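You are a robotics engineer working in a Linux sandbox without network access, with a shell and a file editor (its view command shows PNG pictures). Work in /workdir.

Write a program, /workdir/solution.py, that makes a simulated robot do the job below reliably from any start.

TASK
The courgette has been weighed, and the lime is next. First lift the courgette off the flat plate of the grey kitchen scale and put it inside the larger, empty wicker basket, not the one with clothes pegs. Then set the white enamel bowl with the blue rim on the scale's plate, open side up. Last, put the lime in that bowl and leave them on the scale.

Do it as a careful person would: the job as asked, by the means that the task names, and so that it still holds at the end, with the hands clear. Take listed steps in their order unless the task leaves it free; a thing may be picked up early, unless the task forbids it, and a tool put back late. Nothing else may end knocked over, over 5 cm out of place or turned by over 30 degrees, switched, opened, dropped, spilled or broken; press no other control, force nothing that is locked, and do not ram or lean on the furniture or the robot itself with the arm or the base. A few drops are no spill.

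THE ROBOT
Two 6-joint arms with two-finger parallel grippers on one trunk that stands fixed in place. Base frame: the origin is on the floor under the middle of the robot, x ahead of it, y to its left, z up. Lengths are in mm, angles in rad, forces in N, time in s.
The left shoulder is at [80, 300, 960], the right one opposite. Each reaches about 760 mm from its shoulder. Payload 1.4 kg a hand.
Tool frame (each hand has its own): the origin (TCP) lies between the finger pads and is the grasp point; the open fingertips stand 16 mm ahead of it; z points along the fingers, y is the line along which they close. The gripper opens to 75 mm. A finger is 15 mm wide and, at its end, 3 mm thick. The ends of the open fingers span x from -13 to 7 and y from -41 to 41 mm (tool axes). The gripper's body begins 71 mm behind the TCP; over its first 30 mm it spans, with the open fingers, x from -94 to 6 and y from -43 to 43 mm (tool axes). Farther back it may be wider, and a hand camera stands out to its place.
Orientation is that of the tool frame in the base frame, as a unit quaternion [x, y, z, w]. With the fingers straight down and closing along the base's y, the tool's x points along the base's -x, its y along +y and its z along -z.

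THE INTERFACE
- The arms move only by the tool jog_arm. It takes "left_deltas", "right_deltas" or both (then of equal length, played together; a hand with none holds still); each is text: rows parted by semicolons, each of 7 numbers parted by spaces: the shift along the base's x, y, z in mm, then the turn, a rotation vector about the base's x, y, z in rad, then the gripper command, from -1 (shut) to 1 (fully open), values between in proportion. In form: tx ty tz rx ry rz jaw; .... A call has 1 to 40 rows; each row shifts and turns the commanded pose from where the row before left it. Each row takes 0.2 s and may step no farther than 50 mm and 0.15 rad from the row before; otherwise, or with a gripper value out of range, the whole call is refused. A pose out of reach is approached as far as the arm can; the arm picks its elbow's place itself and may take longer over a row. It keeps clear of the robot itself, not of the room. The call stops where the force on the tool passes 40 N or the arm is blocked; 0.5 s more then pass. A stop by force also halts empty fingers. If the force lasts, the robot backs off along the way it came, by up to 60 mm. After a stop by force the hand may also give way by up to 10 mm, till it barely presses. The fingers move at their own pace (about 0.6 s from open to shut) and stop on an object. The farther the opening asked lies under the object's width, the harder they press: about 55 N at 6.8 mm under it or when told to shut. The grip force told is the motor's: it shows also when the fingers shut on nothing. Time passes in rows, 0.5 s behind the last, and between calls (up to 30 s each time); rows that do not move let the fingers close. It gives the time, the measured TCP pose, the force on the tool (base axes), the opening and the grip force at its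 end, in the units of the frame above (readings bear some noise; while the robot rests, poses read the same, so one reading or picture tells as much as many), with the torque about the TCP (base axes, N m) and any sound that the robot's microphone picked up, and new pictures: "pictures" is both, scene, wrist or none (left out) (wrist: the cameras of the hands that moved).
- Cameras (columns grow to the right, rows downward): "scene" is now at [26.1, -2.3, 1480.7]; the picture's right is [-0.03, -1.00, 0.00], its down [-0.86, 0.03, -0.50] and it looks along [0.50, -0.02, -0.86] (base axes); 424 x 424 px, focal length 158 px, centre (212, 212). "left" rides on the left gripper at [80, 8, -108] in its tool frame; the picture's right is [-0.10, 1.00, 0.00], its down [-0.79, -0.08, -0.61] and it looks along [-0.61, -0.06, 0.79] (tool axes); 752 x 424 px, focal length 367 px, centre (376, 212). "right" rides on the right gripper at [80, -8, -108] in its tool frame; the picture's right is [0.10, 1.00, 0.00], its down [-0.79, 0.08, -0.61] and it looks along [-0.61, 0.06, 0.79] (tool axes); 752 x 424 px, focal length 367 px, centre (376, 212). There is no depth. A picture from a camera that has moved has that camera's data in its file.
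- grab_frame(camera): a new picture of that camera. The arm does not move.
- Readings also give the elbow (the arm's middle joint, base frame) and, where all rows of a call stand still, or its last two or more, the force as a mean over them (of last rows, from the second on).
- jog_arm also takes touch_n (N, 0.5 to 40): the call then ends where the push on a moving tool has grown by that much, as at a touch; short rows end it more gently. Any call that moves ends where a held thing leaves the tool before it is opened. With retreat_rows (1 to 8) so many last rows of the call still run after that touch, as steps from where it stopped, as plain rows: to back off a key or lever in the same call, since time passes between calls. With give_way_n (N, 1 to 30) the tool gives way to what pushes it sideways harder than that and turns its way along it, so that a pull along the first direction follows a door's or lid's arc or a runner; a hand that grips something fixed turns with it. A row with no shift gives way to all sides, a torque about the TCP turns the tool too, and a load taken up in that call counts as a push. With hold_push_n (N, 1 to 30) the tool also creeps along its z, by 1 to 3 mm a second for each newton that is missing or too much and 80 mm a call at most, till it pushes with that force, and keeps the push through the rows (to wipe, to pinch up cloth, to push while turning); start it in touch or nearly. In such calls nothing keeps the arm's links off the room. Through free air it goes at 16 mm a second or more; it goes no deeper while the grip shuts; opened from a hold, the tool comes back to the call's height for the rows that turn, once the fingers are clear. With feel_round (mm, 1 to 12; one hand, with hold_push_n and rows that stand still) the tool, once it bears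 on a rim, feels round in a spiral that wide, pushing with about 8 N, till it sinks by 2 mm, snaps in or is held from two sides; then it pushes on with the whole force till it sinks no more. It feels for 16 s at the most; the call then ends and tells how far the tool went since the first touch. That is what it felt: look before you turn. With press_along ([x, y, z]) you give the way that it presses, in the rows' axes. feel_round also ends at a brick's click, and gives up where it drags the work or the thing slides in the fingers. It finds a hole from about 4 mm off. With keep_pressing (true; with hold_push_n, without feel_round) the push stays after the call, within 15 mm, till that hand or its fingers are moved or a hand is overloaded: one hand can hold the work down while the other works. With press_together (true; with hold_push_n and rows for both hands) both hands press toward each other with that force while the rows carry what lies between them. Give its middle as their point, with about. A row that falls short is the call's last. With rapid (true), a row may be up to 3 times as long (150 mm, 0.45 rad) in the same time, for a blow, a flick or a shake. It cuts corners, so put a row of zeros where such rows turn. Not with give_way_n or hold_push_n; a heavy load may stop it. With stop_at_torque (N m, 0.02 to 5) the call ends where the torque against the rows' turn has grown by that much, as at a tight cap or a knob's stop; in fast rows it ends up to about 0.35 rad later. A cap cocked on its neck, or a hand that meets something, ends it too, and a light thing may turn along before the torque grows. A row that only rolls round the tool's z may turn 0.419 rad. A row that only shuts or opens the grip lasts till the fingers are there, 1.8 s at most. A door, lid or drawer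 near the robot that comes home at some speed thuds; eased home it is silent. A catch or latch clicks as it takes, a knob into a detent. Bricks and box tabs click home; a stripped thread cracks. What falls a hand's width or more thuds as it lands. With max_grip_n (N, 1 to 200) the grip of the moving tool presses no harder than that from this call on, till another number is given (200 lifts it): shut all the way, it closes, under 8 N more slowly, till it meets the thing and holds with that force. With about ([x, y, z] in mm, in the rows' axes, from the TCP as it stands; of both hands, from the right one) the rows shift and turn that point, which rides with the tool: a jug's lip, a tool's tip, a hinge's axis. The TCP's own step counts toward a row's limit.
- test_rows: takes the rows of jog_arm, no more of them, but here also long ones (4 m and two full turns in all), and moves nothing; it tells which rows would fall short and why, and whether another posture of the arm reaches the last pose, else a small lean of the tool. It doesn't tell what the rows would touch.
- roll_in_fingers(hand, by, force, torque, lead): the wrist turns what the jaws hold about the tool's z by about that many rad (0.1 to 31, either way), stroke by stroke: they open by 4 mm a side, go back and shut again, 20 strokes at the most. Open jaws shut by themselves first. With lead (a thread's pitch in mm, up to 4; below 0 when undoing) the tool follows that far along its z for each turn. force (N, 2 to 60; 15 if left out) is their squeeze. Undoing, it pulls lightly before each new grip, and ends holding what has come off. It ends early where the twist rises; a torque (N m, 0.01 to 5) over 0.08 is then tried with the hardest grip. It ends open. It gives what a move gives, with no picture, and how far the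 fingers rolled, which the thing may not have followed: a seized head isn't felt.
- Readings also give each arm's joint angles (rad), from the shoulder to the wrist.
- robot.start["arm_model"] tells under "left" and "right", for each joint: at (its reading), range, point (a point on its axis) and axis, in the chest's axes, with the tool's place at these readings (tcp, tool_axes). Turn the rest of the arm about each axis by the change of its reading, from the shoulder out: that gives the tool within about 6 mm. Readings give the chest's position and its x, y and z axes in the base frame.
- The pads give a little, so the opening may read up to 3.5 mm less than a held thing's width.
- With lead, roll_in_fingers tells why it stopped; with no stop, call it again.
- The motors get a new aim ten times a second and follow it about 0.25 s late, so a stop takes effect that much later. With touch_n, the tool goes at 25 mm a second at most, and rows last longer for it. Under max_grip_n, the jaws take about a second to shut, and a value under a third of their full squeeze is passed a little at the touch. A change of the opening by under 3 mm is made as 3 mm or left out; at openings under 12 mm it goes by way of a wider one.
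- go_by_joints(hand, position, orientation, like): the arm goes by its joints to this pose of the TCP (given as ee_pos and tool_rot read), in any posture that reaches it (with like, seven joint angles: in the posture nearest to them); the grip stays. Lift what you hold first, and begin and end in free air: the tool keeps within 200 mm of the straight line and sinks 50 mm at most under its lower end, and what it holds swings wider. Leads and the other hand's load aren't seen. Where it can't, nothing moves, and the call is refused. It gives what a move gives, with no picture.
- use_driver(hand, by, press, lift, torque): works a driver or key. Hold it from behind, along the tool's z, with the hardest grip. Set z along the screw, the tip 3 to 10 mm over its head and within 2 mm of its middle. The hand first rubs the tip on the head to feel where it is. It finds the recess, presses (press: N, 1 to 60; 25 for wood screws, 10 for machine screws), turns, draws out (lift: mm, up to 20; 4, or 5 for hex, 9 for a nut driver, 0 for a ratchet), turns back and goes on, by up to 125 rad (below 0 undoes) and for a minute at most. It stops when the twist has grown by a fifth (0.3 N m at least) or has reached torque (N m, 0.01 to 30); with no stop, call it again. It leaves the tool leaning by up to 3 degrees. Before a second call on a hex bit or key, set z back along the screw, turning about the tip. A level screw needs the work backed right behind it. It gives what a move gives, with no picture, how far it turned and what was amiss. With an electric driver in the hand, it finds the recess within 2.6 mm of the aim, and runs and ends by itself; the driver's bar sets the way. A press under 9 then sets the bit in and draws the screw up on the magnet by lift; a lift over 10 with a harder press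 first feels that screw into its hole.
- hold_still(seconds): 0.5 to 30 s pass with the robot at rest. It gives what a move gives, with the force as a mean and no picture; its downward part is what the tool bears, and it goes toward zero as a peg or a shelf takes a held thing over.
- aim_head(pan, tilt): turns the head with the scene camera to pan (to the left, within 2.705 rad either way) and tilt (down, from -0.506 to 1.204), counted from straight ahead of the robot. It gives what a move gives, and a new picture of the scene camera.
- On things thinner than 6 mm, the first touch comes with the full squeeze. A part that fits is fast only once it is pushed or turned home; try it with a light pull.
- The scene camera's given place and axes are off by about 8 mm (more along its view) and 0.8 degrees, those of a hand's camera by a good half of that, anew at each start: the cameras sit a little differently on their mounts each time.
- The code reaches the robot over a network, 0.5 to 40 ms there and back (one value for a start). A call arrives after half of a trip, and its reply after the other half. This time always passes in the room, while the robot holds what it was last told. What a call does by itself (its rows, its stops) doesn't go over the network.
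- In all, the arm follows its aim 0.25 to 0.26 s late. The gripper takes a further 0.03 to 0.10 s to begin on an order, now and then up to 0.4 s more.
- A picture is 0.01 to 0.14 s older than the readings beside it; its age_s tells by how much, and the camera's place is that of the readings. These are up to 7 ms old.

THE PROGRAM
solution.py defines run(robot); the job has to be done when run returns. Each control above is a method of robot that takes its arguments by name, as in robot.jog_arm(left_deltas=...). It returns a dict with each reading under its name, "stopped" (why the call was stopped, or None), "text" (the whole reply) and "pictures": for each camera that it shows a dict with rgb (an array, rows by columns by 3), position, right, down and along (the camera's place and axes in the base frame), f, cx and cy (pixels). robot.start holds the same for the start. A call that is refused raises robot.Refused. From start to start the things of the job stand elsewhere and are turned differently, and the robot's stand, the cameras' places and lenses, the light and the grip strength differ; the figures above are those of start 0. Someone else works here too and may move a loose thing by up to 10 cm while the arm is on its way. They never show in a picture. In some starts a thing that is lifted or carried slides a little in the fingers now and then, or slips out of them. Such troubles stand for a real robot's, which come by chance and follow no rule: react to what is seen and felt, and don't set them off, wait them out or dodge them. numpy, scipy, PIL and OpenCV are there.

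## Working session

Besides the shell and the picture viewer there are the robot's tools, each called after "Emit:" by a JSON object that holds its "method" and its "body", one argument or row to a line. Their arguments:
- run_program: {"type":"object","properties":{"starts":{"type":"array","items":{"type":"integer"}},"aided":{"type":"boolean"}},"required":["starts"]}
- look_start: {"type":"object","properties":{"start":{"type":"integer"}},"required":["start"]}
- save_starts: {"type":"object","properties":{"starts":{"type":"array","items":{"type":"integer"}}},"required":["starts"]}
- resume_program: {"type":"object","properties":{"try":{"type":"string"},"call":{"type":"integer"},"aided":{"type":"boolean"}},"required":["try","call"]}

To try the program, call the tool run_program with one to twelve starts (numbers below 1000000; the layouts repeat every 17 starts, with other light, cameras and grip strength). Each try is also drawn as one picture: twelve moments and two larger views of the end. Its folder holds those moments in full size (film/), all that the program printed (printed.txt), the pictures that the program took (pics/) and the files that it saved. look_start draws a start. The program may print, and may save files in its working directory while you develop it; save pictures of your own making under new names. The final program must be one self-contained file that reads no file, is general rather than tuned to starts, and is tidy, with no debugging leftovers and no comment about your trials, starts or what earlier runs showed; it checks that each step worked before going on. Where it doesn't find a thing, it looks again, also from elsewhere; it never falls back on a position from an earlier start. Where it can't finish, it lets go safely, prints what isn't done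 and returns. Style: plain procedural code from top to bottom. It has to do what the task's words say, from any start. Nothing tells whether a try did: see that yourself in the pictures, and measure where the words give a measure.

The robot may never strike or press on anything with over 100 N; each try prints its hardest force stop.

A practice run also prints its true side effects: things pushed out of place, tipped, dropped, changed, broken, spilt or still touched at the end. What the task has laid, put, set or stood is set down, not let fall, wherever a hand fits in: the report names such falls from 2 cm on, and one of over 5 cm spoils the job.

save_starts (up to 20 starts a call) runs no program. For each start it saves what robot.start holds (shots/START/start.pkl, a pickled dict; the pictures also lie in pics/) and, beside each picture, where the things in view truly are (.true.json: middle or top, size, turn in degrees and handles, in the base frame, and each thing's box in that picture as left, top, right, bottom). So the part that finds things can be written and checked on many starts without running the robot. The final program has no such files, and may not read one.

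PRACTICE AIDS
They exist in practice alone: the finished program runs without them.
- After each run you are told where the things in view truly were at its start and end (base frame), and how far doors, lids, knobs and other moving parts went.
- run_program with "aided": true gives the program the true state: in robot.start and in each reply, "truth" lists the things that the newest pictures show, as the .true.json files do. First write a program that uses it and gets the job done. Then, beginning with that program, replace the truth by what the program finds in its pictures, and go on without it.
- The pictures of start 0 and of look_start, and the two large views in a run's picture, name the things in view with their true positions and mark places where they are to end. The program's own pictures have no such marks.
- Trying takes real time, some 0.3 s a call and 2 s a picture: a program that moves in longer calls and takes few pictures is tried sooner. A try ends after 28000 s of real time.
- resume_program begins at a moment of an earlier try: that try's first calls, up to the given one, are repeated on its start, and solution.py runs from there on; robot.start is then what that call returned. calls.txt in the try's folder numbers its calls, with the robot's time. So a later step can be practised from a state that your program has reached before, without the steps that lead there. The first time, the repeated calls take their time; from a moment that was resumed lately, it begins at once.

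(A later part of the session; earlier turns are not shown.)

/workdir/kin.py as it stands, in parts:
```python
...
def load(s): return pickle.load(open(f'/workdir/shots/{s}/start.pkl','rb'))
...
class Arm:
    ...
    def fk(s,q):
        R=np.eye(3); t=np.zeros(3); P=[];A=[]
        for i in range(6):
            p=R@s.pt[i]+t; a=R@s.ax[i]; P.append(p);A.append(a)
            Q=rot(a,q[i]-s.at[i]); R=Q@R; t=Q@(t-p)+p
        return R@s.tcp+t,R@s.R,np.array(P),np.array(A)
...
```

View /workdir/pics/z.png

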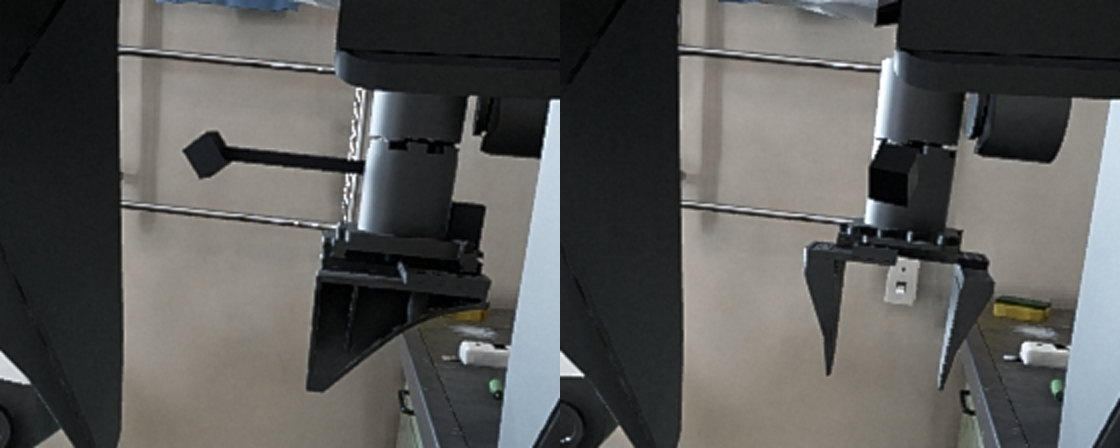

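```bash
cd /workdir; python3 - <<'E'
from kin import *
np.set_printoptions(precision=2,suppress=True,linewidth=150)
for s in (0,8,15):
  for h in('left','right'):
    a=Arm(load(s),h)
    p,R,P,A=a.fk(np.array([0,0,np.pi/2,np.pi/2,np.pi/2,0]))
    print(h,p,R.T.ravel(),'\n',P.ravel(),'\n',A.ravel())
E
```

```text
left [ 281.02  300.14 1043.8 ] [-1. -0.  0. -0.  1.  0. -0.  0. -1.] 
 [  60.1   300.1   919.2    80.1   300.08  960.1    80.14  300.04 1224.07  325.08  300.09 1284.08  364.59  300.15 1210.07  325.1   300.1  1174.78] 
 [ 0.  0. -1. -0.  1.  0. -0.  1.  0. -0.  1.  0.  1.  0. -0.  0. -0.  1.]
right [ 281.12 -299.92 1043.85] [-1. -0. -0. -0.  1. -0.  0. -0. -1.] 
 [  60.1  -299.9   919.2    80.1  -299.87  960.1    80.1  -299.91 1224.08  325.11 -299.85 1284.09  364.64 -299.88 1210.14  325.11 -299.95 1174.79] 
 [ 0.  0.  1.  0.  1.  0.  0.  1. -0.  0.  1. -0. -1.  0. -0.  0. -0. -1.]
left [ 280.91  299.97 1043.79] [-1. -0. -0. -0.  1.  0.  0.  0. -1.] 
 [  59.9   300.    919.2    79.9   300.    960.1    79.93  299.93 1224.08  324.94  299.99 1284.08  364.41  299.99 1210.11  324.91  300.01 1174.77] 
 [ 0.  0. -1.  0.  1.  0.  0.  1.  0.  0.  1.  0.  1. -0.  0. -0. -0.  1.]
right [ 280.95 -299.97 1043.81] [-1.  0. -0.  0.  1. -0.  0. -0. -1.] 
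 [  59.9  -300.    919.2    79.91 -299.97  960.1    79.91 -299.94 1224.14  324.93 -300.   1284.06  364.42 -299.96 1210.09  324.89 -299.96 1174.85] 
 [ 0.  0.  1. -0.  1.  0. -0.  1. -0. -0.  1. -0. -1. -0. -0.  0. -0. -1.]
left [ 281.01  300.01 1043.78] [-1. -0. -0. -0.  1. -0.  0. -0. -1.] 
 [  60.    300.    919.2    80.    299.94  960.1    79.95  299.98 1224.06  324.97  299.96 1284.15  364.51  299.95 1210.16  325.    300.04 1174.77] 
 [ 0.  0. -1. -0.  1.  0. -0.  1. -0. -0.  1.  0.  1.  0.  0. -0.  0.  1.]
right [ 281.02 -300.03 1043.86] [-1.  0. -0.  0.  1. -0.  0. -0. -1.] 
 [  60.   -300.    919.2    80.04 -299.95  960.1    79.96 -300.   1224.07  324.98 -299.95 1284.12  364.46 -300.03 1210.18  325.02 -299.98 1174.79] 
 [ 0.  0.  1.  0.  1.  0.  0.  1.  0.  0.  1.  0. -1.  0. -0.  0. -0. -1.]
```

```bash
cd /workdir; cat > base.py <<'E'
import numpy as np, cv2, pickle
from scipy.spatial.transform import Rotation as Rot
np.set_printoptions(precision=1,suppress=True,linewidth=170)
D=np.radians
X,Y,Z=np.eye(3)
R0=np.diag([-1.,1,-1])
SIDE={'left':1,'right':-1}
def rot(a,t): return Rot.from_rotvec(np.asarray(t,float)[...,None]*a).as_matrix()
def rv(R): return Rot.from_matrix(R).as_rotvec()
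UP,FO,BEND,WR=264.,252.2,np.arctan2(60,245),74.
TOOL=np.array([44.,0,166.2])
def fk(h,q):
    az,a,b,c,w,r=q
    A=rot(Z,az); P=rot(Y,a+b+c-np.pi)
    e1=np.pi/2-a; e2=e1+BEND-b
    j=np.array([20+UP*np.cos(e1)+FO*np.cos(e2),0,UP*np.sin(e1)+FO*np.sin(e2)])-WR*P[:,2]
    R=A@P@rot(X,w)@rot(Z,r)@R0
    return np.array([60,300*SIDE[h],960])+A@j+R@TOOL,R
def ik(h,p,R):
    W=p-R@TOOL-[60,300*SIDE[h],960]
    az=np.arctan2(W[...,1],W[...,0]); c,s=np.cos(az),np.sin(az)
    z=R[...,2]; zr=z[...,0]*c+z[...,1]*s; zt=-z[...,0]*s+z[...,1]*c
    w=np.arcsin(np.clip(zt,-1,1)); pit=np.arctan2(-zr,-z[...,2])
    rr=np.hypot(W[...,0],W[...,1])-20+WR*np.sin(pit); zz=W[...,2]+WR*np.cos(pit)
    d=np.hypot(rr,zz)
    b=np.arccos(np.clip((d*d-UP*UP-FO*FO)/(2*UP*FO),-1,1))
    a=np.pi/2-np.arctan2(zz,rr)-np.arctan2(FO*np.sin(b),UP+FO*np.cos(b)); b=b+BEND
    u=np.stack([np.cos(pit)*c,np.cos(pit)*s,-np.sin(pit)],-1)
    r=np.arctan2((R[...,1]*-u).sum(-1),(R[...,0]*-u).sum(-1))
    return np.stack([az,a,b,pit+np.pi-a-b,w,r],-1),UP+FO-d
G={}
def init(robot):
    G['robot']=robot; G['r']=robot.start
    G['cmd']={h:pose(h) for h in('left','right')}; G['log']=[]; G['jaw']={'left':1,'right':1}
def pose(h):
    r=G['r']; return np.array(r[h+'_ee_pos']),Rot.from_quat(r[h+'_tool_rot']).as_matrix()
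def rows(h,path,jaw):
    p,R=G['cmd'][h]; out=[]
    for pp,RR in path:
        out.append(' '.join('%.4f'%v for v in [*(pp-p),*rv(RR@R.T),jaw])); p,R=pp,RR
    G['cmd'][h]=(p,R)
    return ';'.join(out)
def line(h,p,R=None,step=40,astep=.12):
    p0,Ra=G['cmd'][h]; R=Ra if R is None else R; w=rv(R@Ra.T); p=np.array(p,float)
    n=int(max(1,np.ceil(np.linalg.norm(p-p0)/step),np.ceil(np.linalg.norm(w)/astep)))
    return [(p0+(p-p0)*k/n,Rot.from_rotvec(w*k/n).as_matrix()@Ra) for k in range(1,n+1)]
def jline(h,p,R):
    q0,_=ik(h,*G['cmd'][h]); q1,m=ik(h,np.array(p,float),R); n=2
    if m<0 or abs(q1[3])>1.53 or abs(q1[5])>2.05: print('BAD',q1,m)
    while True:
        path=[fk(h,q0+(q1-q0)*k/n) for k in range(n+1)]
        if all(np.linalg.norm(b[0]-c[0])<42 and np.linalg.norm(rv(b[1]@c[1].T))<.13 for b,c in zip(path,path[1:])): return path[1:]
        n+=1
def go(h,path,jaw=None,tag='',**k):
    if jaw is not None: G['jaw'][h]=jaw
    r=G['robot'].jog_arm(**{h+'_deltas':rows(h,path,G['jaw'][h])},**k); G['r']=r
    p,R=pose(h); c=G['cmd'][h]
    short=[v for a,v in r.items() if 'out of reach' in a]
    print(tag,h,'t',r['time'],'p',p,'dp',p-c[0],'dR',np.degrees(rv(R@c[1].T)),'F',r[h+'_contact_force'],'open',r[h+'_opening'],r[h+'_gripper_force'],r['stopped'],short or '')
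    if short or r['stopped']: G['cmd'][h]=(p,R)
    G['log'].append((tag,r)); return r
def dump(): pickle.dump(G['log'],open('log.pkl','wb'))
def thing(n): return [t for t in G['r']['truth'] if t['name']==n][0]
def tool(az,tilt,roll): return rot(Z,D(az))@rot(Y,-D(tilt))@rot(Z,D(roll))@R0
def park(h): return fk(h,[SIDE[h]*1.3,-.2,1.7,.9,0,0])
E
python3 - <<'E'
from base import *
for h in SIDE:
    q=np.array([.3,.4,1.2,.7,-.5,1.1]); print(np.round(ik(h,*fk(h,q))[0],2).tolist(),park(h)[0])
import kin
a=kin.Arm(kin.load(0),'left'); print(a.fk(np.array([-.3,.4,1.2,.7,np.pi/2-.5,1.1]))[:2],fk('left',q))
E
cat base.py > solution.py; cat >> solution.py <<'E'
def run(robot):
    init(robot)
    for h in SIDE:
        p,R=G['cmd'][h]
        go(h,line(h,[p[0]-25,p[1],max(p[2],1010)],R),tag='up')
        go(h,jline(h,*park(h)),tag='park')
    G['r']=robot.aim_head(pan=0,tilt=.8); G['log'].append(('head',G['r']))
    T={t['name']:t for t in G['r']['truth']}
    c=np.array(T['enamel bowl']['centre']); l=np.array(T['lime']['centre']); b=np.array(T['mending basket']['centre']); k=np.array(T['courgette']['centre'])
    h='left'
    go(h,jline(h,c+[-150,0,130],tool(0,10,0)),tag='bowl',pictures='wrist')
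    go(h,jline(h,c+[-70,0,110],tool(0,25,-90)),tag='bowl',pictures='wrist')
    go(h,jline(h,l+[-60,25,110],tool(-25,25,0)),tag='lime',pictures='wrist')
    go(h,jline(h,l+[-20,8,50],tool(-25,25,0)),tag='lime',pictures='wrist')
    # touches of the worktop
    for p,R in (([470,170,965],tool(-15,20,0)),([630,170,965],tool(-15,45,0)),([630,170,965],tool(-15,45,90))):
        go(h,jline(h,np.array(p)+[-15,0,50],R),tag='over',jaw=-1)
        go(h,line(h,p,R),tag='low',pictures='wrist')
        go(h,line(h,np.array(p)-[0,0,50],R,step=3),tag='touch',touch_n=6,pictures='wrist')
        print('   tip z',pose(h)[0]+pose(h)[1]@[-3,0,16])
        go(h,line(h,np.array(p)+[-15,0,50],R),tag='off')
    go(h,jline(h,[380,300,1130],tool(0,30,0)),jaw=1)
    go(h,jline(h,*park(h)),tag='park')
    h='right'
    go(h,jline(h,b+[-170,50,170],tool(-15,15,0)),tag='basket',pictures='wrist')
    go(h,jline(h,b+[-60,20,120],tool(-15,30,80)),tag='basket',pictures='wrist')
    go(h,jline(h,k+[-40,-40,90],rot(Y,-D(25))@rot(X,D(20))@tool(0,0,90)),tag='courg',pictures='wrist')
    go(h,jline(h,k+[-40,-40,90],rot(Y,-D(20))@rot(X,D(20))@tool(0,0,-80)),tag='courg',pictures='wrist')
    dump()
E
```

```text
[0.3, 0.4, 1.2, 0.7, -0.5, 1.1] [ 150.3  625.2 1089.1]
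[0.3, 0.4, 1.2, 0.7, -0.5, 1.1] [ 150.3 -625.2 1089.1]
(array([ 577.3,  340.6, 1107.2]), array([[-0.4, -0.5,  0.8],
       [-0.9,  0.3, -0.3],
       [-0.1, -0.8, -0.6]])) (array([ 577.2,  340.5, 1107.1]), array([[-0.4, -0.5,  0.8],
       [-0.9,  0.3, -0.3],
       [-0.1, -0.8, -0.6]]))
```

Emit:
{"method": "run_program", "body": {
  "starts": [0],
  "aided": true
}}

```text
start 0: the program ran to its end; ended at 54 s after 27 calls; force stops 0; side effects: none; picture: runs/004_start0/film.png
truly, at the start (base frame, mm): courgette middle [550.0, -59.0, 966.0], turned -90.0 degrees; mending basket middle [551.0, -457.0, 965.0], turned -32.0 degrees; enamel bowl middle [531.0, 295.0, 961.0], turned -26.0 degrees; kitchen scale pan top [558.0, -59.0, 943.0], turned -90.0 degrees; lime middle [510.0, 100.0, 948.0], turned 39.0 degrees; kitchen scale middle [540.0, -59.0, 934.0], turned -90.0 degrees; card laundry ticket middle [710.0, 360.0, 925.0], turned -90.0 degrees; pegs drawer middle [717.0, -310.0, 772.0], slid to 0.2 (shut 0.0, open 460.0); rechargeable cell middle [561.0, 641.0, 932.0], turned -89.0 degrees; cells drawer middle [717.0, 345.0, 772.0], slid to 0.0 (shut 0.0, open 460.0)
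truly, at the end (base frame, mm): courgette middle [550.0, -59.0, 966.0], turned -90.0 degrees; mending basket middle [551.0, -457.0, 965.0], turned -32.0 degrees; enamel bowl middle [527.0, 296.0, 961.0], turned -24.0 degrees; kitchen scale pan top [558.0, -59.0, 943.0], turned -90.0 degrees; lime middle [510.0, 100.0, 948.0], turned 39.0 degrees; kitchen scale tare button middle [454.0, -114.0, 944.0], slid to -0.0 (shut 0.0, open 2.0); kitchen scale middle [540.0, -59.0, 934.0], turned -90.0 degrees; laundry pod middle [734.0, -120.0, 933.0], turned -76.0 degrees; laundry pod middle [806.0, -122.0, 933.0], turned -74.0 degrees; moisture meter middle [793.0, -39.0, 938.0], turned -90.0 degrees; moisture meter switch middle [838.0, -39.0, 958.0], turned to -0.0 degrees (shut 0.0, open 36.0); rechargeable cell middle [511.0, 641.0, 932.0], turned -96.0 degrees; peg basket middle [790.0, -360.0, 950.0], turned -90.0 degrees; button back middle [789.0, 170.0, 931.0], turned -90.0 degrees; pegs drawer middle [717.0, -310.0, 772.0], slid to 0.2 (shut 0.0, open 460.0); peg leg cn middle [786.0, -398.0, 936.0], turned to -0.0 degrees (shut 0.0, open 17.0)
truly, parts that move: pegs drawer slides from 0 (shut) to 460 (open) mm: 0.2 at the start, 0.2 to 0.2 on the way, 0.2 at the end; cells drawer slides from 0 (shut) to 460 (open) mm: 0 at the start, 0 to 0 on the way, 0 at the end; kitchen scale tare button slides from 0 (shut) to 2 (open) mm: -0 at the start, -0 to -0 on the way, -0 at the end; tealights drawer slides from 0 (shut) to 460 (open) mm: 0 at the start, 0 to 0 on the way, 0 at the end; button press ram slides from 0 (shut) to 64 (open) mm: 0 at the start, 0 to 0 on the way, 0 at the end; moisture meter switch turns from 0 (shut) to 36 (open) degrees: -0 at the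 start, -0 to -0 on the way, -0 at the end; peg leg cn turns from 0 (shut) to 17 (open) degrees: -0 at the start, -0 to -0 on the way, -0 at the end; peg leg ck turns from 0 (shut) to 17 (open) degrees: -0 at the start, -0 to -0 on the way, -0 at the end
he force on the tool changed by as much as was asked; the commanded pose now lies on the row's line, as far along as the tool got 
   tip z [475.4 169.1 929.5]
off left t 24.5 p [ 456.9  172.6 1008.4] dp [ 1.9  2.6 -6.6] dR [0.4 1.  0.1] F [4.5, -1.8, -0.3] open 0.0 42.5 None 
over left t 25.8 p [ 610.7  170.4 1019.2] dp [-4.3  0.4  4.2] dR [0.2 0.8 0.3] F [-10.8, 1.7, -3.4] open 0.0 42.7 None 
low left t 26.8 p [629.8 170.1 975.7] dp [-0.2  0.1 10.7] dR [-0.1 -0.3  0.3] F [-0.2, -0.3, 3.7] open 0.0 42.4 None 
touch left t 28.1 p [628.8 170.7 966.2] dp [-1.2  0.7 51.2] dR [0.2 0.4 0.4] F [-6.6, 0.5, -2.3] open 0.0 42.0 stopped in row 4 (left hand): the force on the tool changed by as much as was asked; the commanded pose now lies on the row's line, as far along as the tool got 
   tip z [641.7 167.3 956.9]
off left t 29.1 p [ 617.4  170.8 1002.2] dp [  2.4   0.8 -12.8] dR [ 0.5  1.3 -0.2] F [6.8, -0.7, -0.5] open 0.0 42.0 None 
over left t 32.3 p [ 618.2  169.4 1011. ] dp [ 3.2 -0.6 -4. ] dR [ 0.7  0.6 -0.6] F [11.1, -0.4, 2.8] open 0.0 41.9 None 
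low left t 33.2 p [632.5 168.  979.7] dp [ 2.5 -2.  14.7] dR [ 0.5 -1.5 -0.6] F [-2.0, -0.6, 2.3] open 0.0 41.7 None 
touch left t 34.6 p [637.6 167.  983.3] dp [ 7.6 -3.  68.3] dR [ 0.2 -3.5 -0.4] F [-0.7, -1.2, -1.2] open 0.0 42.9 stopped in row 4 (left hand): the force on the tool changed by as much as was asked; the commanded pose now lies on the row's line, as far along as the tool got 
   tip z [650.  166.9 972.7]
off left t 35.4 p [613.3 169.7 998.4] dp [ -1.7  -0.3 -16.6] dR [ 0.3  2.  -0. ] F [1.9, -0.4, -2.8] open 0.0 42.1 None 
 left t 38.2 p [ 380.8  299.7 1123.6] dp [ 0.8 -0.3 -6.4] dR [-0.   0.6  0.1] F [0.7, -0.5, -1.3] open 75.0 0.0 None 
park left t 40.9 p [ 152.2  626.4 1085.8] dp [ 1.9  1.2 -3.3] dR [-0.4  0.6  0.3] F [2.2, 4.2, 4.2] open 75.0 0.0 None 
BAD [-0.3  0.5  0.4  1.9  0.   0.1] 2.0912566263813233
basket right t 42.7 p [ 336.9 -514.5 1125.7] dp [ -44.1 -107.5   -9.3] dR [ -4.4  -8.5 -21.6] F [-1.5, -0.1, -1.4] open 75.0 0.1 None ['row 6 (row 6: joint 4 at its end (1 is at the shoulder); short by 7.0 mm and 0.017 rad)']
basket right t 46.0 p [ 485.3 -439.  1090.4] dp [-5.7 -2.   5.4] dR [-0.3 -0.3 -0.4] F [-1.3, 0.1, -0.1] open 75.0 0.0 None 
courg right t 48.4 p [ 504.9 -102.2 1059. ] dp [-5.1 -3.2  3. ] dR [-0.8 -0.4 -0.2] F [-8.0, -4.0, -5.3] open 75.0 0.0 None 
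courg right t 53.7 p [ 505.4 -100.7 1054.8] dp [-4.6 -1.7 -1.2] dR [-0.1  0.1  0.8] F [6.0, 1.8, 2.1] open 75.0 0.1 None
```

```bash
cd /workdir; head -14 runs/004_start0/printed.txt | cut -c1-170; ls runs/004_start0/pics/*.png | xargs -n1 basename | tr '\n' ' '; cat > ov.py <<'E'
import pickle,sys,cv2,numpy as np
def proj(pic,P):
    d=np.asarray(P,float)-pic['position']; z=d@pic['along']
    return np.stack([pic['cx']+pic['f']*(d@pic['right'])/z,pic['cy']+pic['f']*(d@pic['down'])/z],-1),z
def draw(im,pic,P,col=(0,0,255)):
    uv,z=proj(pic,P)
    for a,b,za,zb in zip(uv,uv[1:],z,z[1:]):
        if min(za,zb)>20: cv2.line(im,tuple((a*16-8).astype(int)),tuple((b*16-8).astype(int)),col,1,cv2.LINE_AA,4)
def overlay(pic,truth):
    im=pic['rgb'][:,:,::-1].copy(); t=np.linspace(0,2*np.pi,41)
    for x in truth:
        if x['name'] not in('courgette','lime','enamel bowl','mending basket','kitchen scale'): continue
        c=np.array(x['centre']); s=np.array(x['size'])/2; y=np.radians(x['yaw']); R=np.array([[np.cos(y),-np.sin(y),0],[np.sin(y),np.cos(y),0],[0,0,1]])
        u=np.c_[np.cos(t),np.sin(t),0*t]
        if x['name']=='enamel bowl': u[:,2]=1
        elif x['name']!='lime':
            u[:,:2]/=np.abs(u[:,:2]).max(1)[:,None]; u[:,2]=x['name']!='courgette'
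        draw(im,pic,c+(u*s)@R.T)
    return im
if __name__=='__main__':
    L=pickle.load(open(sys.argv[1]+'/log.pkl','rb')); ims=[]
    for tag,r in L:
        for c,p in r['pictures'].items():
            if c!='scene': ims.append(overlay(p,r['truth'])[::-1,::-1])
    ims=[ims[int(i)] for i in sys.argv[2:]]
    cv2.imwrite('pics/m.png',np.vstack([np.hstack(ims[i:i+2]) for i in range(0,len(ims),2)]))
E
python3 ov.py runs/004_start0 0 1 2 3 10 11 12 13
```

```text
up left t 1.4 p [ 279.7  301.4 1006.4] dp [-2.  -0.3 -3.6] dR [0.1 0.8 0. ] F [-1.4, 1.4, -2.7] open 75.0 0.1 None 
park left t 4.3 p [ 146.1  624.1 1083.4] dp [-4.2 -1.1 -5.7] dR [-1.1  0.4  0. ] F [0.2, -0.2, -1.8] open 75.0 0.1 None 
up right t 5.6 p [ 279.5 -300.3 1004.1] dp [-1.6 -0.9 -5.9] dR [-0.   0.7 -0.2] F [-2.4, 0.3, -3.3] open 75.0 0.1 None 
park right t 8.6 p [ 150.4 -625.  1082.7] dp [ 0.1  0.2 -6.4] dR [ 1.1  0.2 -0.3] F [1.1, 1.9, -3.5] open 75.0 0.0 None 
BAD [-0.   0.3  1.   1.7  0.   0. ] 34.15048346043835
bowl left t 12.3 p [ 377.   370.7 1091.2] dp [-4.  75.7  0.2] dR [ 0.6 -6.4 13.3] F [0.1, 0.1, 0.3] open 75.0 0.1 None ['row 10 (row 10: joint 4 at its end (1 is at the s
bowl left t 15.6 p [ 460.1  299.6 1063.2] dp [-0.9  4.6 -7.8] dR [0.2 0.5 0.4] F [7.5, -0.2, 4.1] open 75.0 0.2 None 
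lime left t 18.2 p [ 446.8  129.6 1055.1] dp [-3.2  4.6 -2.9] dR [0.5 0.  0. ] F [-1.1, 1.2, -1.0] open 75.0 0.0 None 
lime left t 19.1 p [ 487.   109.9 1002.7] dp [-3.   1.9  4.7] dR [ 0.4 -0.4  0. ] F [-3.0, 1.8, 0.9] open 75.0 0.1 None 
over left t 20.1 p [ 453.5  165.8 1011.6] dp [-1.5 -4.2 -3.4] dR [ 0.   0.3 -0.8] F [8.2, -2.8, 4.5] open 0.0 42.4 None 
low left t 21.0 p [466.2 169.7 970.5] dp [-3.8 -0.3  5.5] dR [-0.2 -0.5 -0.1] F [1.7, -1.8, 4.5] open 0.0 42.2 None 
touch left t 23.6 p [467.4 171.2 943.5] dp [-2.6  1.2 28.5] dR [ 0.  -0.1  0.2] F [0.9, -0.7, 0.6] open 0.0 42.3 stopped in row 10 (left hand): the force on the tool chan
   tip z [475.4 169.1 929.5]
off left t 24.5 p [ 456.9  172.6 1008.4] dp [ 1.9  2.6 -6.6] dR [0.4 1.  0.1] F [4.5, -1.8, -0.3] open 0.0 42.5 None 
000_left.png 000_right.png 000_scene.png 006_scene.png 007_left.png 008_left.png 010_left.png 011_left.png 013_left.png 015_left.png 018_left.png 020_left.png 024_left.png 025_left.png 030_right.png 031_right.png 033_right.png 034_right.png 
```

View /workdir/pics/m.png

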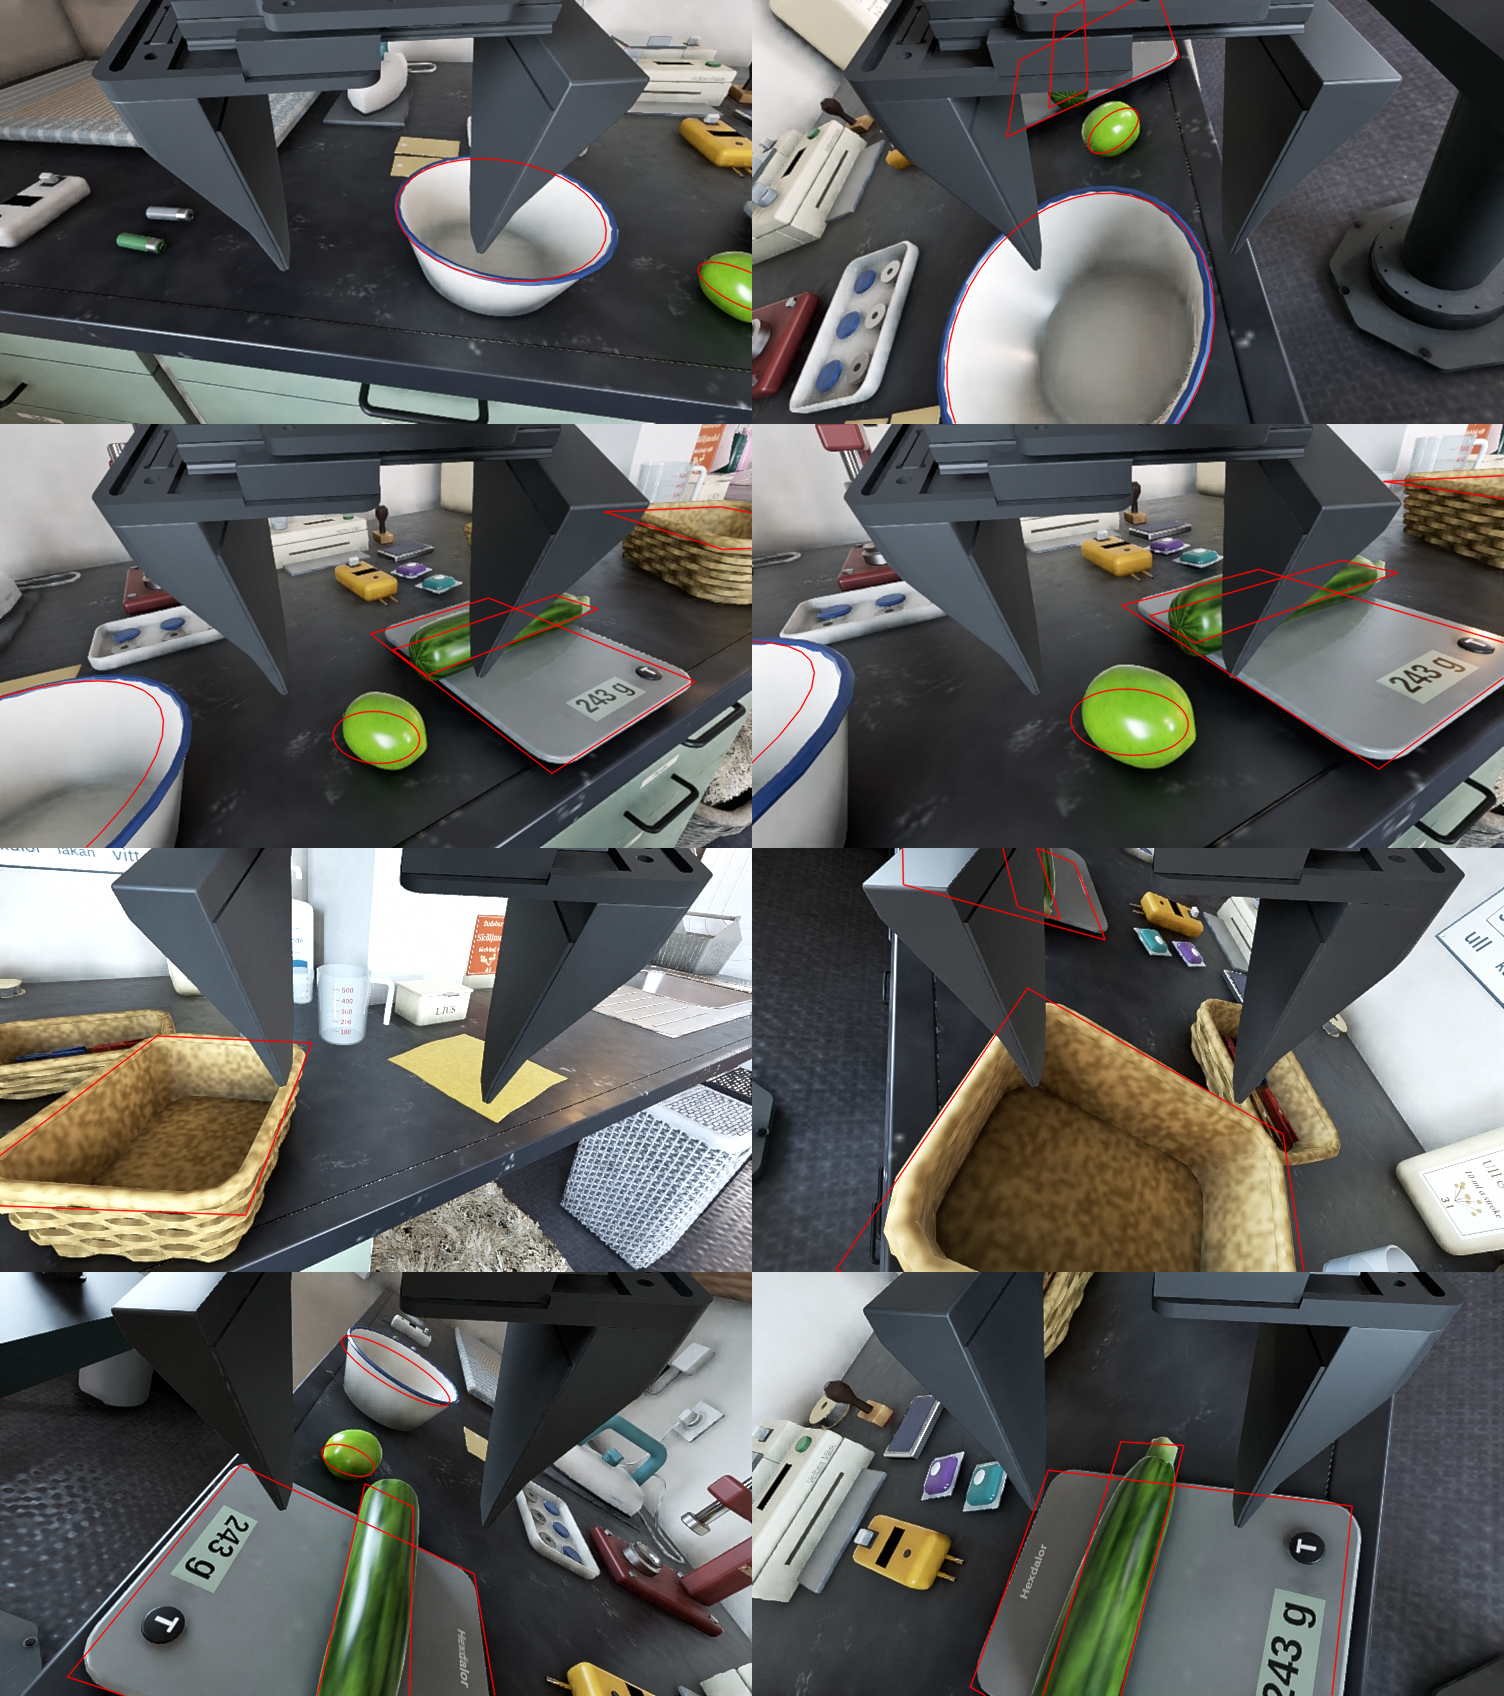

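```bash
cd /workdir; cat base.py > solution.py; cat >> solution.py <<'E'
def run(robot):
    init(robot)
    np.set_printoptions(precision=2)
    for h in SIDE:
        p,R=G['cmd'][h]
        go(h,line(h,[p[0]-25,p[1],max(p[2],1010)],R),tag='up')
        go(h,jline(h,*park(h)),tag='park')
    out=[]
    for h in SIDE:
      s=SIDE[h]
      for q0 in ([0,.95,.6,.5,0,0],[-.3*s,.5,1.1,.9,.3,1.2]):
        q0=np.array(q0)
        go(h,jline(h,*fk(h,q0)))
        for d,step in [(.1,0),(.0,0),(0,1),(-.1,0),(0,0),(.01,0),(.02,0),(.03,0),(.04,0),(.05,0),(.04,0),(.03,0),(.02,0),(.01,0),(0,0),(-.01,0),(-.02,0),(-.03,0)]:
            q=q0+d*np.array([1,-1,1,-1,1,1])
            go(h,jline(h,*fk(h,q))[-3:] if not step else [fk(h,q)]*4)
            qm=ik(h,*pose(h))[0]
            out.append((h,d,np.degrees(qm-q)))
      go(h,jline(h,*park(h)),tag='park')
    pickle.dump(out,open('out.pkl','wb'))
E
```

```text
(no output)
```

Emit:
{"method": "run_program", "body": {
  "starts": [2],
  "aided": true
}}

```text
start 2: the program ran to its end; ended at 106 s after 82 calls; force stops 0; side effects: mending basket was pushed out of place; picture: runs/005_start2/film.png
truly, at the start (base frame, mm): courgette middle [650.0, 43.0, 966.0], turned -90.0 degrees; mending basket middle [635.0, -298.0, 965.0], turned 30.0 degrees; enamel bowl middle [676.0, 450.0, 961.0], turned 3.0 degrees; kitchen scale pan top [658.0, 43.0, 943.0], turned -90.0 degrees; lime middle [546.0, 179.0, 948.0], turned -113.0 degrees; kitchen scale middle [640.0, 43.0, 934.0], turned -90.0 degrees; rechargeable cell middle [611.0, 641.0, 932.0], turned -96.0 degrees; card laundry ticket middle [810.0, 360.0, 925.0], turned -90.0 degrees; rechargeable cell middle [661.0, 641.0, 932.0], turned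 -89.0 degrees; cells drawer middle [817.0, 345.0, 772.0], slid to 0.0 (shut 0.0, open 460.0)
truly, at the end (base frame, mm): courgette middle [650.0, 43.0, 966.0], turned -90.0 degrees; mending basket middle [582.0, -209.0, 965.0], turned 68.0 degrees; enamel bowl middle [676.0, 450.0, 961.0], turned 3.0 degrees; kitchen scale pan top [658.0, 43.0, 943.0], turned -90.0 degrees; lime middle [546.0, 179.0, 948.0], turned -113.0 degrees
truly, parts that move: cells drawer slides from 0 (shut) to 460 (open) mm: 0 at the start, 0 to 0 on the way, 0 at the end; button press ram slides from 0 (shut) to 64 (open) mm: 0 at the start, 0 to 0 on the way, 0 at the end; tealights drawer slides from 0 (shut) to 460 (open) mm: 0 at the start, 0 to 0 on the way, 0 at the end; pegs drawer slides from 0 (shut) to 460 (open) mm: 0.2 at the start, 0.2 to 0.2 on the way, 0.2 at the end; pods drawer slides from 0 (shut) to 460 (open) mm: 0 at the start, 0 to 0 on the way, 0 at the end
right t 83.0 p [ 569.3 -141.8 1039.7] dp [ 8.81 -7.02  0.94] dR [-0.46 -1.49 -1.24] F [9.1, 2.4, 3.3] open 75.0 0.2 None 
 right t 84.2 p [ 536.   -74.6 1062.4] dp [ 2.19 -2.8  -6.  ] dR [-0.45  0.95 -0.91] F [4.7, 1.8, 0.6] open 75.0 0.0 None 
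 right t 85.3 p [ 558.3 -132.3 1045.4] dp [-2.19  2.48  6.64] dR [ 0.26 -0.67  0.79] F [-7.5, -1.5, -4.5] open 75.0 0.0 None 
 right t 86.6 p [ 558.3 -132.4 1045.5] dp [-2.19  2.38  6.74] dR [ 0.26 -0.67  0.79] F [-5.3, -0.5, -2.8] open 75.0 0.0 None 
 right t 87.8 p [ 574.  -199.9 1015.9] dp [-1.32  1.16  5.15] dR [ 0.07 -0.59  0.72] F [-11.2, -2.3, -5.2] open 75.0 0.1 None 
 right t 88.9 p [ 563.  -140.1 1035. ] dp [ 2.51 -5.32 -3.76] dR [-0.26  0.5  -0.86] F [8.2, 1.1, 3.2] open 75.0 0.1 None 
 right t 89.8 p [ 562.6 -136.2 1036.2] dp [ 4.24 -7.91 -5.45] dR [-0.84  0.75 -1.26] F [1.2, -0.9, 0.0] open 75.0 0.0 None 
 right t 90.7 p [ 560.7 -127.5 1040.2] dp [ 4.6  -5.66 -4.37] dR [-0.67  0.44 -1.01] F [11.8, 2.5, 4.4] open 75.0 0.1 None 
 right t 91.6 p [ 557.7 -119.3 1044.4] dp [ 3.97 -3.87 -3.1 ] dR [-0.27  0.29 -0.82] F [6.4, 0.9, 3.1] open 75.0 0.0 None 
 right t 92.5 p [ 554.5 -111.8 1045.9] dp [ 3.26 -2.75 -4.55] dR [-0.47  0.73 -0.71] F [4.7, 1.1, 2.2] open 75.0 0.2 None 
 right t 93.4 p [ 550.1 -105.8 1046.8] dp [ 1.47 -3.08 -6.61] dR [-0.59  1.   -0.72] F [2.6, 0.5, 0.5] open 75.0 0.1 None 
 right t 94.3 p [ 551.2 -108.1 1046.5] dp [-0.04  0.95 -3.95] dR [-0.11  0.4   0.26] F [4.5, 1.7, 3.0] open 75.0 0.1 None 
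 right t 95.2 p [ 552.2 -113.  1048. ] dp [-1.53  2.43  0.5 ] dR [ 0.12 -0.05  0.77] F [-6.3, -0.6, -3.8] open 75.0 0.0 None 
 right t 96.3 p [ 554.3 -119.9 1047.3] dp [-1.8   1.94  2.73] dR [ 0.   -0.32  0.54] F [-9.2, -3.1, -4.6] open 75.0 0.0 None 
 right t 97.2 p [ 556.9 -125.1 1045.1] dp [-1.46  3.19  3.45] dR [ 0.25 -0.38  0.55] F [-6.9, -2.0, -3.3] open 75.0 0.0 None 
 right t 98.1 p [ 558.6 -131.1 1042.8] dp [-1.89  3.68  4.04] dR [ 0.38 -0.6   0.76] F [-7.7, -0.9, -3.8] open 75.0 0.1 None 
 right t 99.0 p [ 561.3 -139.  1039.5] dp [-1.21  2.3   3.63] dR [ 0.12 -0.66  0.73] F [-4.6, -1.4, -0.8] open 75.0 0.2 None 
 right t 99.9 p [ 563.9 -145.1 1037.5] dp [-0.51  2.75  4.49] dR [ 0.25 -0.53  0.59] F [-7.0, -1.1, -4.2] open 75.0 0.0 None 
 right t 100.8 p [ 565.2 -152.1 1034.1] dp [-0.99  2.32  3.94] dR [ 0.07 -0.39  0.71] F [-11.0, -1.7, -6.6] open 75.0 0.1 None 
park right t 105.5 p [ 154.  -627.5 1090.6] dp [ 3.73 -2.34  1.54] dR [-0.06 -0.14  0.76] F [1.3, -1.4, 1.3] open 75.0 0.1 None
```

```bash
cd /workdir; python3 -c "
import pickle,numpy as np
np.set_printoptions(precision=2,suppress=True)
o=pickle.load(open('runs/005_start2/out.pkl','rb'))
for i in range(36): print('%5.2f'%o[i][1],o[i][2],'   ',o[i+36][2])
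"
```

```text
 0.10 [ 0.08  1.04 -0.4   0.25 -0.58 -0.47]     [-0.1   0.61  0.37  0.59 -0.43 -0.39]
 0.00 [-0.   -0.02 -0.65 -0.29  0.34  0.33]     [ 0.39 -1.17  1.15 -0.78  0.15  0.19]
 0.00 [ 0.02 -0.1  -0.51 -0.44  0.16  0.28]     [ 0.34 -1.14  1.05 -0.7   0.1   0.28]
-0.10 [-0.08 -0.4  -0.5  -0.04  0.22  0.39]     [ 0.55 -1.28  0.56 -1.04  1.02  0.12]
 0.00 [-0.09  1.24  0.14  0.5  -0.35 -0.24]     [-0.38  1.77 -2.38  1.66 -0.37 -0.33]
 0.01 [-0.26  1.39 -0.38  0.52 -0.16 -0.47]     [-0.46  1.42 -1.28  0.87 -0.59 -0.27]
 0.02 [-0.03  0.82  0.53 -0.17 -0.5  -0.51]     [-0.49  1.69 -1.43  0.76 -0.95 -0.17]
 0.03 [-0.19  1.3  -1.03  0.68 -0.37 -0.18]     [-0.38  0.82  0.2  -0.07 -0.51 -0.17]
 0.04 [-0.21  1.36 -0.9   0.35 -0.14 -0.45]     [-0.27  0.93 -0.49  0.38 -0.12 -0.26]
 0.05 [-0.08  0.97 -0.29  0.17 -0.48 -0.38]     [-0.29  1.33 -0.78  0.71  0.21 -0.34]
 0.04 [0.18 0.56 0.   0.12 0.06 0.26]     [0.07 0.54 0.31 0.09 0.35 0.19]
 0.03 [ 0.16  0.18 -1.28  0.67  0.27  0.3 ]     [ 0.18 -0.   -0.15 -0.12  0.35  0.23]
 0.02 [ 0.08 -0.5   0.03  0.02  0.3   0.24]     [ 0.18 -0.29 -0.    0.25  0.21  0.19]
 0.01 [ 0.36 -0.8   0.17 -0.   -0.15  0.39]     [ 0.29 -1.06  1.05 -0.62  0.21  0.24]
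 0.00 [ 0.22 -1.16  0.52 -0.42  0.2   0.33]     [ 0.15 -0.64 -0.21 -0.1   0.3   0.2 ]
-0.01 [ 0.16 -0.32 -0.67  0.29  0.17  0.16]     [ 0.12 -0.75  0.54 -0.09  0.52  0.25]
-0.02 [ 0.13 -0.64  0.8  -0.5   0.18  0.07]     [ 0.08 -0.45 -0.19  0.04  0.46  0.49]
-0.03 [ 0.33 -0.19 -0.84  0.23 -0.14  0.34]     [ 0.18 -0.18 -0.16 -0.15  0.25  0.4 ]
 0.10 [-0.02  0.95 -0.86  0.69 -0.47 -0.61]     [-0.22  0.81 -0.38  0.43 -0.49 -0.51]
 0.00 [ 0.17 -0.01 -0.52  0.14  0.21  0.26]     [ 0.21 -0.71 -0.1   0.23  0.39  0.45]
 0.00 [ 0.16 -0.04 -0.52  0.14  0.19  0.17]     [ 0.2  -0.71 -0.12  0.25  0.4   0.46]
-0.10 [ 0.22 -0.41  0.42 -0.69 -0.09 -0.03]     [ 0.08 -0.73  0.22  0.03  0.3   0.59]
 0.00 [-0.28  0.57  0.27 -0.27 -0.12 -0.34]     [-0.55  0.59 -0.32  0.23 -0.26 -0.19]
 0.01 [-0.29  0.79 -0.06 -0.06 -0.04 -0.24]     [-0.7   1.18 -1.06  0.82 -0.8  -0.11]
 0.02 [-0.16  1.21 -0.65  0.47 -0.49 -0.28]     [-0.52  1.1  -1.01  0.5  -0.7  -0.09]
 0.03 [-0.01  0.87 -0.44  0.38 -0.42 -0.33]     [-0.42  0.83 -0.73  0.18 -0.37 -0.22]
 0.04 [-0.17  0.74 -0.32  0.3  -0.37 -0.48]     [-0.26  1.18 -1.19  0.78 -0.43 -0.24]
 0.05 [-0.13  0.98 -0.39  0.24 -0.65 -0.4 ]     [-0.22  0.86 -0.39  0.58 -0.49 -0.27]
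 0.04 [ 0.15  0.29  0.39 -0.21  0.    0.14]     [ 0.05  0.34  0.18 -0.05  0.16  0.15]
 0.03 [ 0.23 -0.17  0.4  -0.27  0.25  0.28]     [ 0.17 -0.14  0.13  0.07  0.44  0.43]
 0.02 [ 0.35 -0.68  0.63 -0.52  0.04  0.2 ]     [ 0.24 -0.41  0.12  0.09  0.11  0.32]
 0.01 [ 0.17 -0.88  1.04 -0.87  0.15  0.22]     [ 0.3  -0.35 -0.03 -0.01  0.25  0.13]
 0.00 [ 0.19 -0.61  0.26 -0.42  0.17  0.14]     [ 0.32 -0.67  0.44 -0.38  0.41  0.25]
-0.01 [ 0.17 -0.78  0.72 -0.8   0.11  0.06]     [ 0.21 -0.62  0.42 -0.34  0.25  0.48]
-0.02 [ 0.17 -0.36  0.14 -0.28 -0.19  0.07]     [ 0.22 -0.28 -0.32  0.09  0.29  0.26]
-0.03 [ 0.24 -0.54  0.4  -0.38  0.21  0.19]     [ 0.2  -0.26 -0.34  0.32  0.26  0.45]
```

```bash
cd /workdir; cat > rect.py <<'E'
import pickle,cv2,numpy as np
from ov import proj
L=pickle.load(open('runs/004_start0/log.pkl','rb'))
P=[p for t,r in L for c,p in r['pictures'].items() if c!='scene']
def top(pic,c,yaw,z,W=150,H=110,k=1.6):
    u,v=np.meshgrid(np.arange(-W,W,1/k),np.arange(H,-H,-1/k)); y=np.radians(yaw)
    Q=np.stack([c[0]+u*np.cos(y)-v*np.sin(y),c[1]+u*np.sin(y)+v*np.cos(y),0*u+z],-1)
    uv,_=proj(pic,Q); im=cv2.remap(pic['rgb'][:,:,::-1].copy(),(uv-.5).astype('f4'),None,1)
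    for g in range(-140,141,20):
        for h in range(-100,101,20):
            cv2.circle(im,(int((g+W)*k),int((H-h)*k)),1+(g%100==0 and h%100==0),(0,0,255),-1)
    return im
a=[top(P[11],(551,-457),-32,1003),top(P[11],(551,-457),-32,931),top(P[10],(551,-457),-32,931)]
b=[top(P[1],(531,295),-26,994),top(P[1],(531,295),-26,929),top(P[13],(550,-59),-90,966)]
cv2.imwrite('pics/m.png',np.vstack([np.hstack(a),np.hstack(b)]))
E
python3 rect.py
```

```text
(no output)
```

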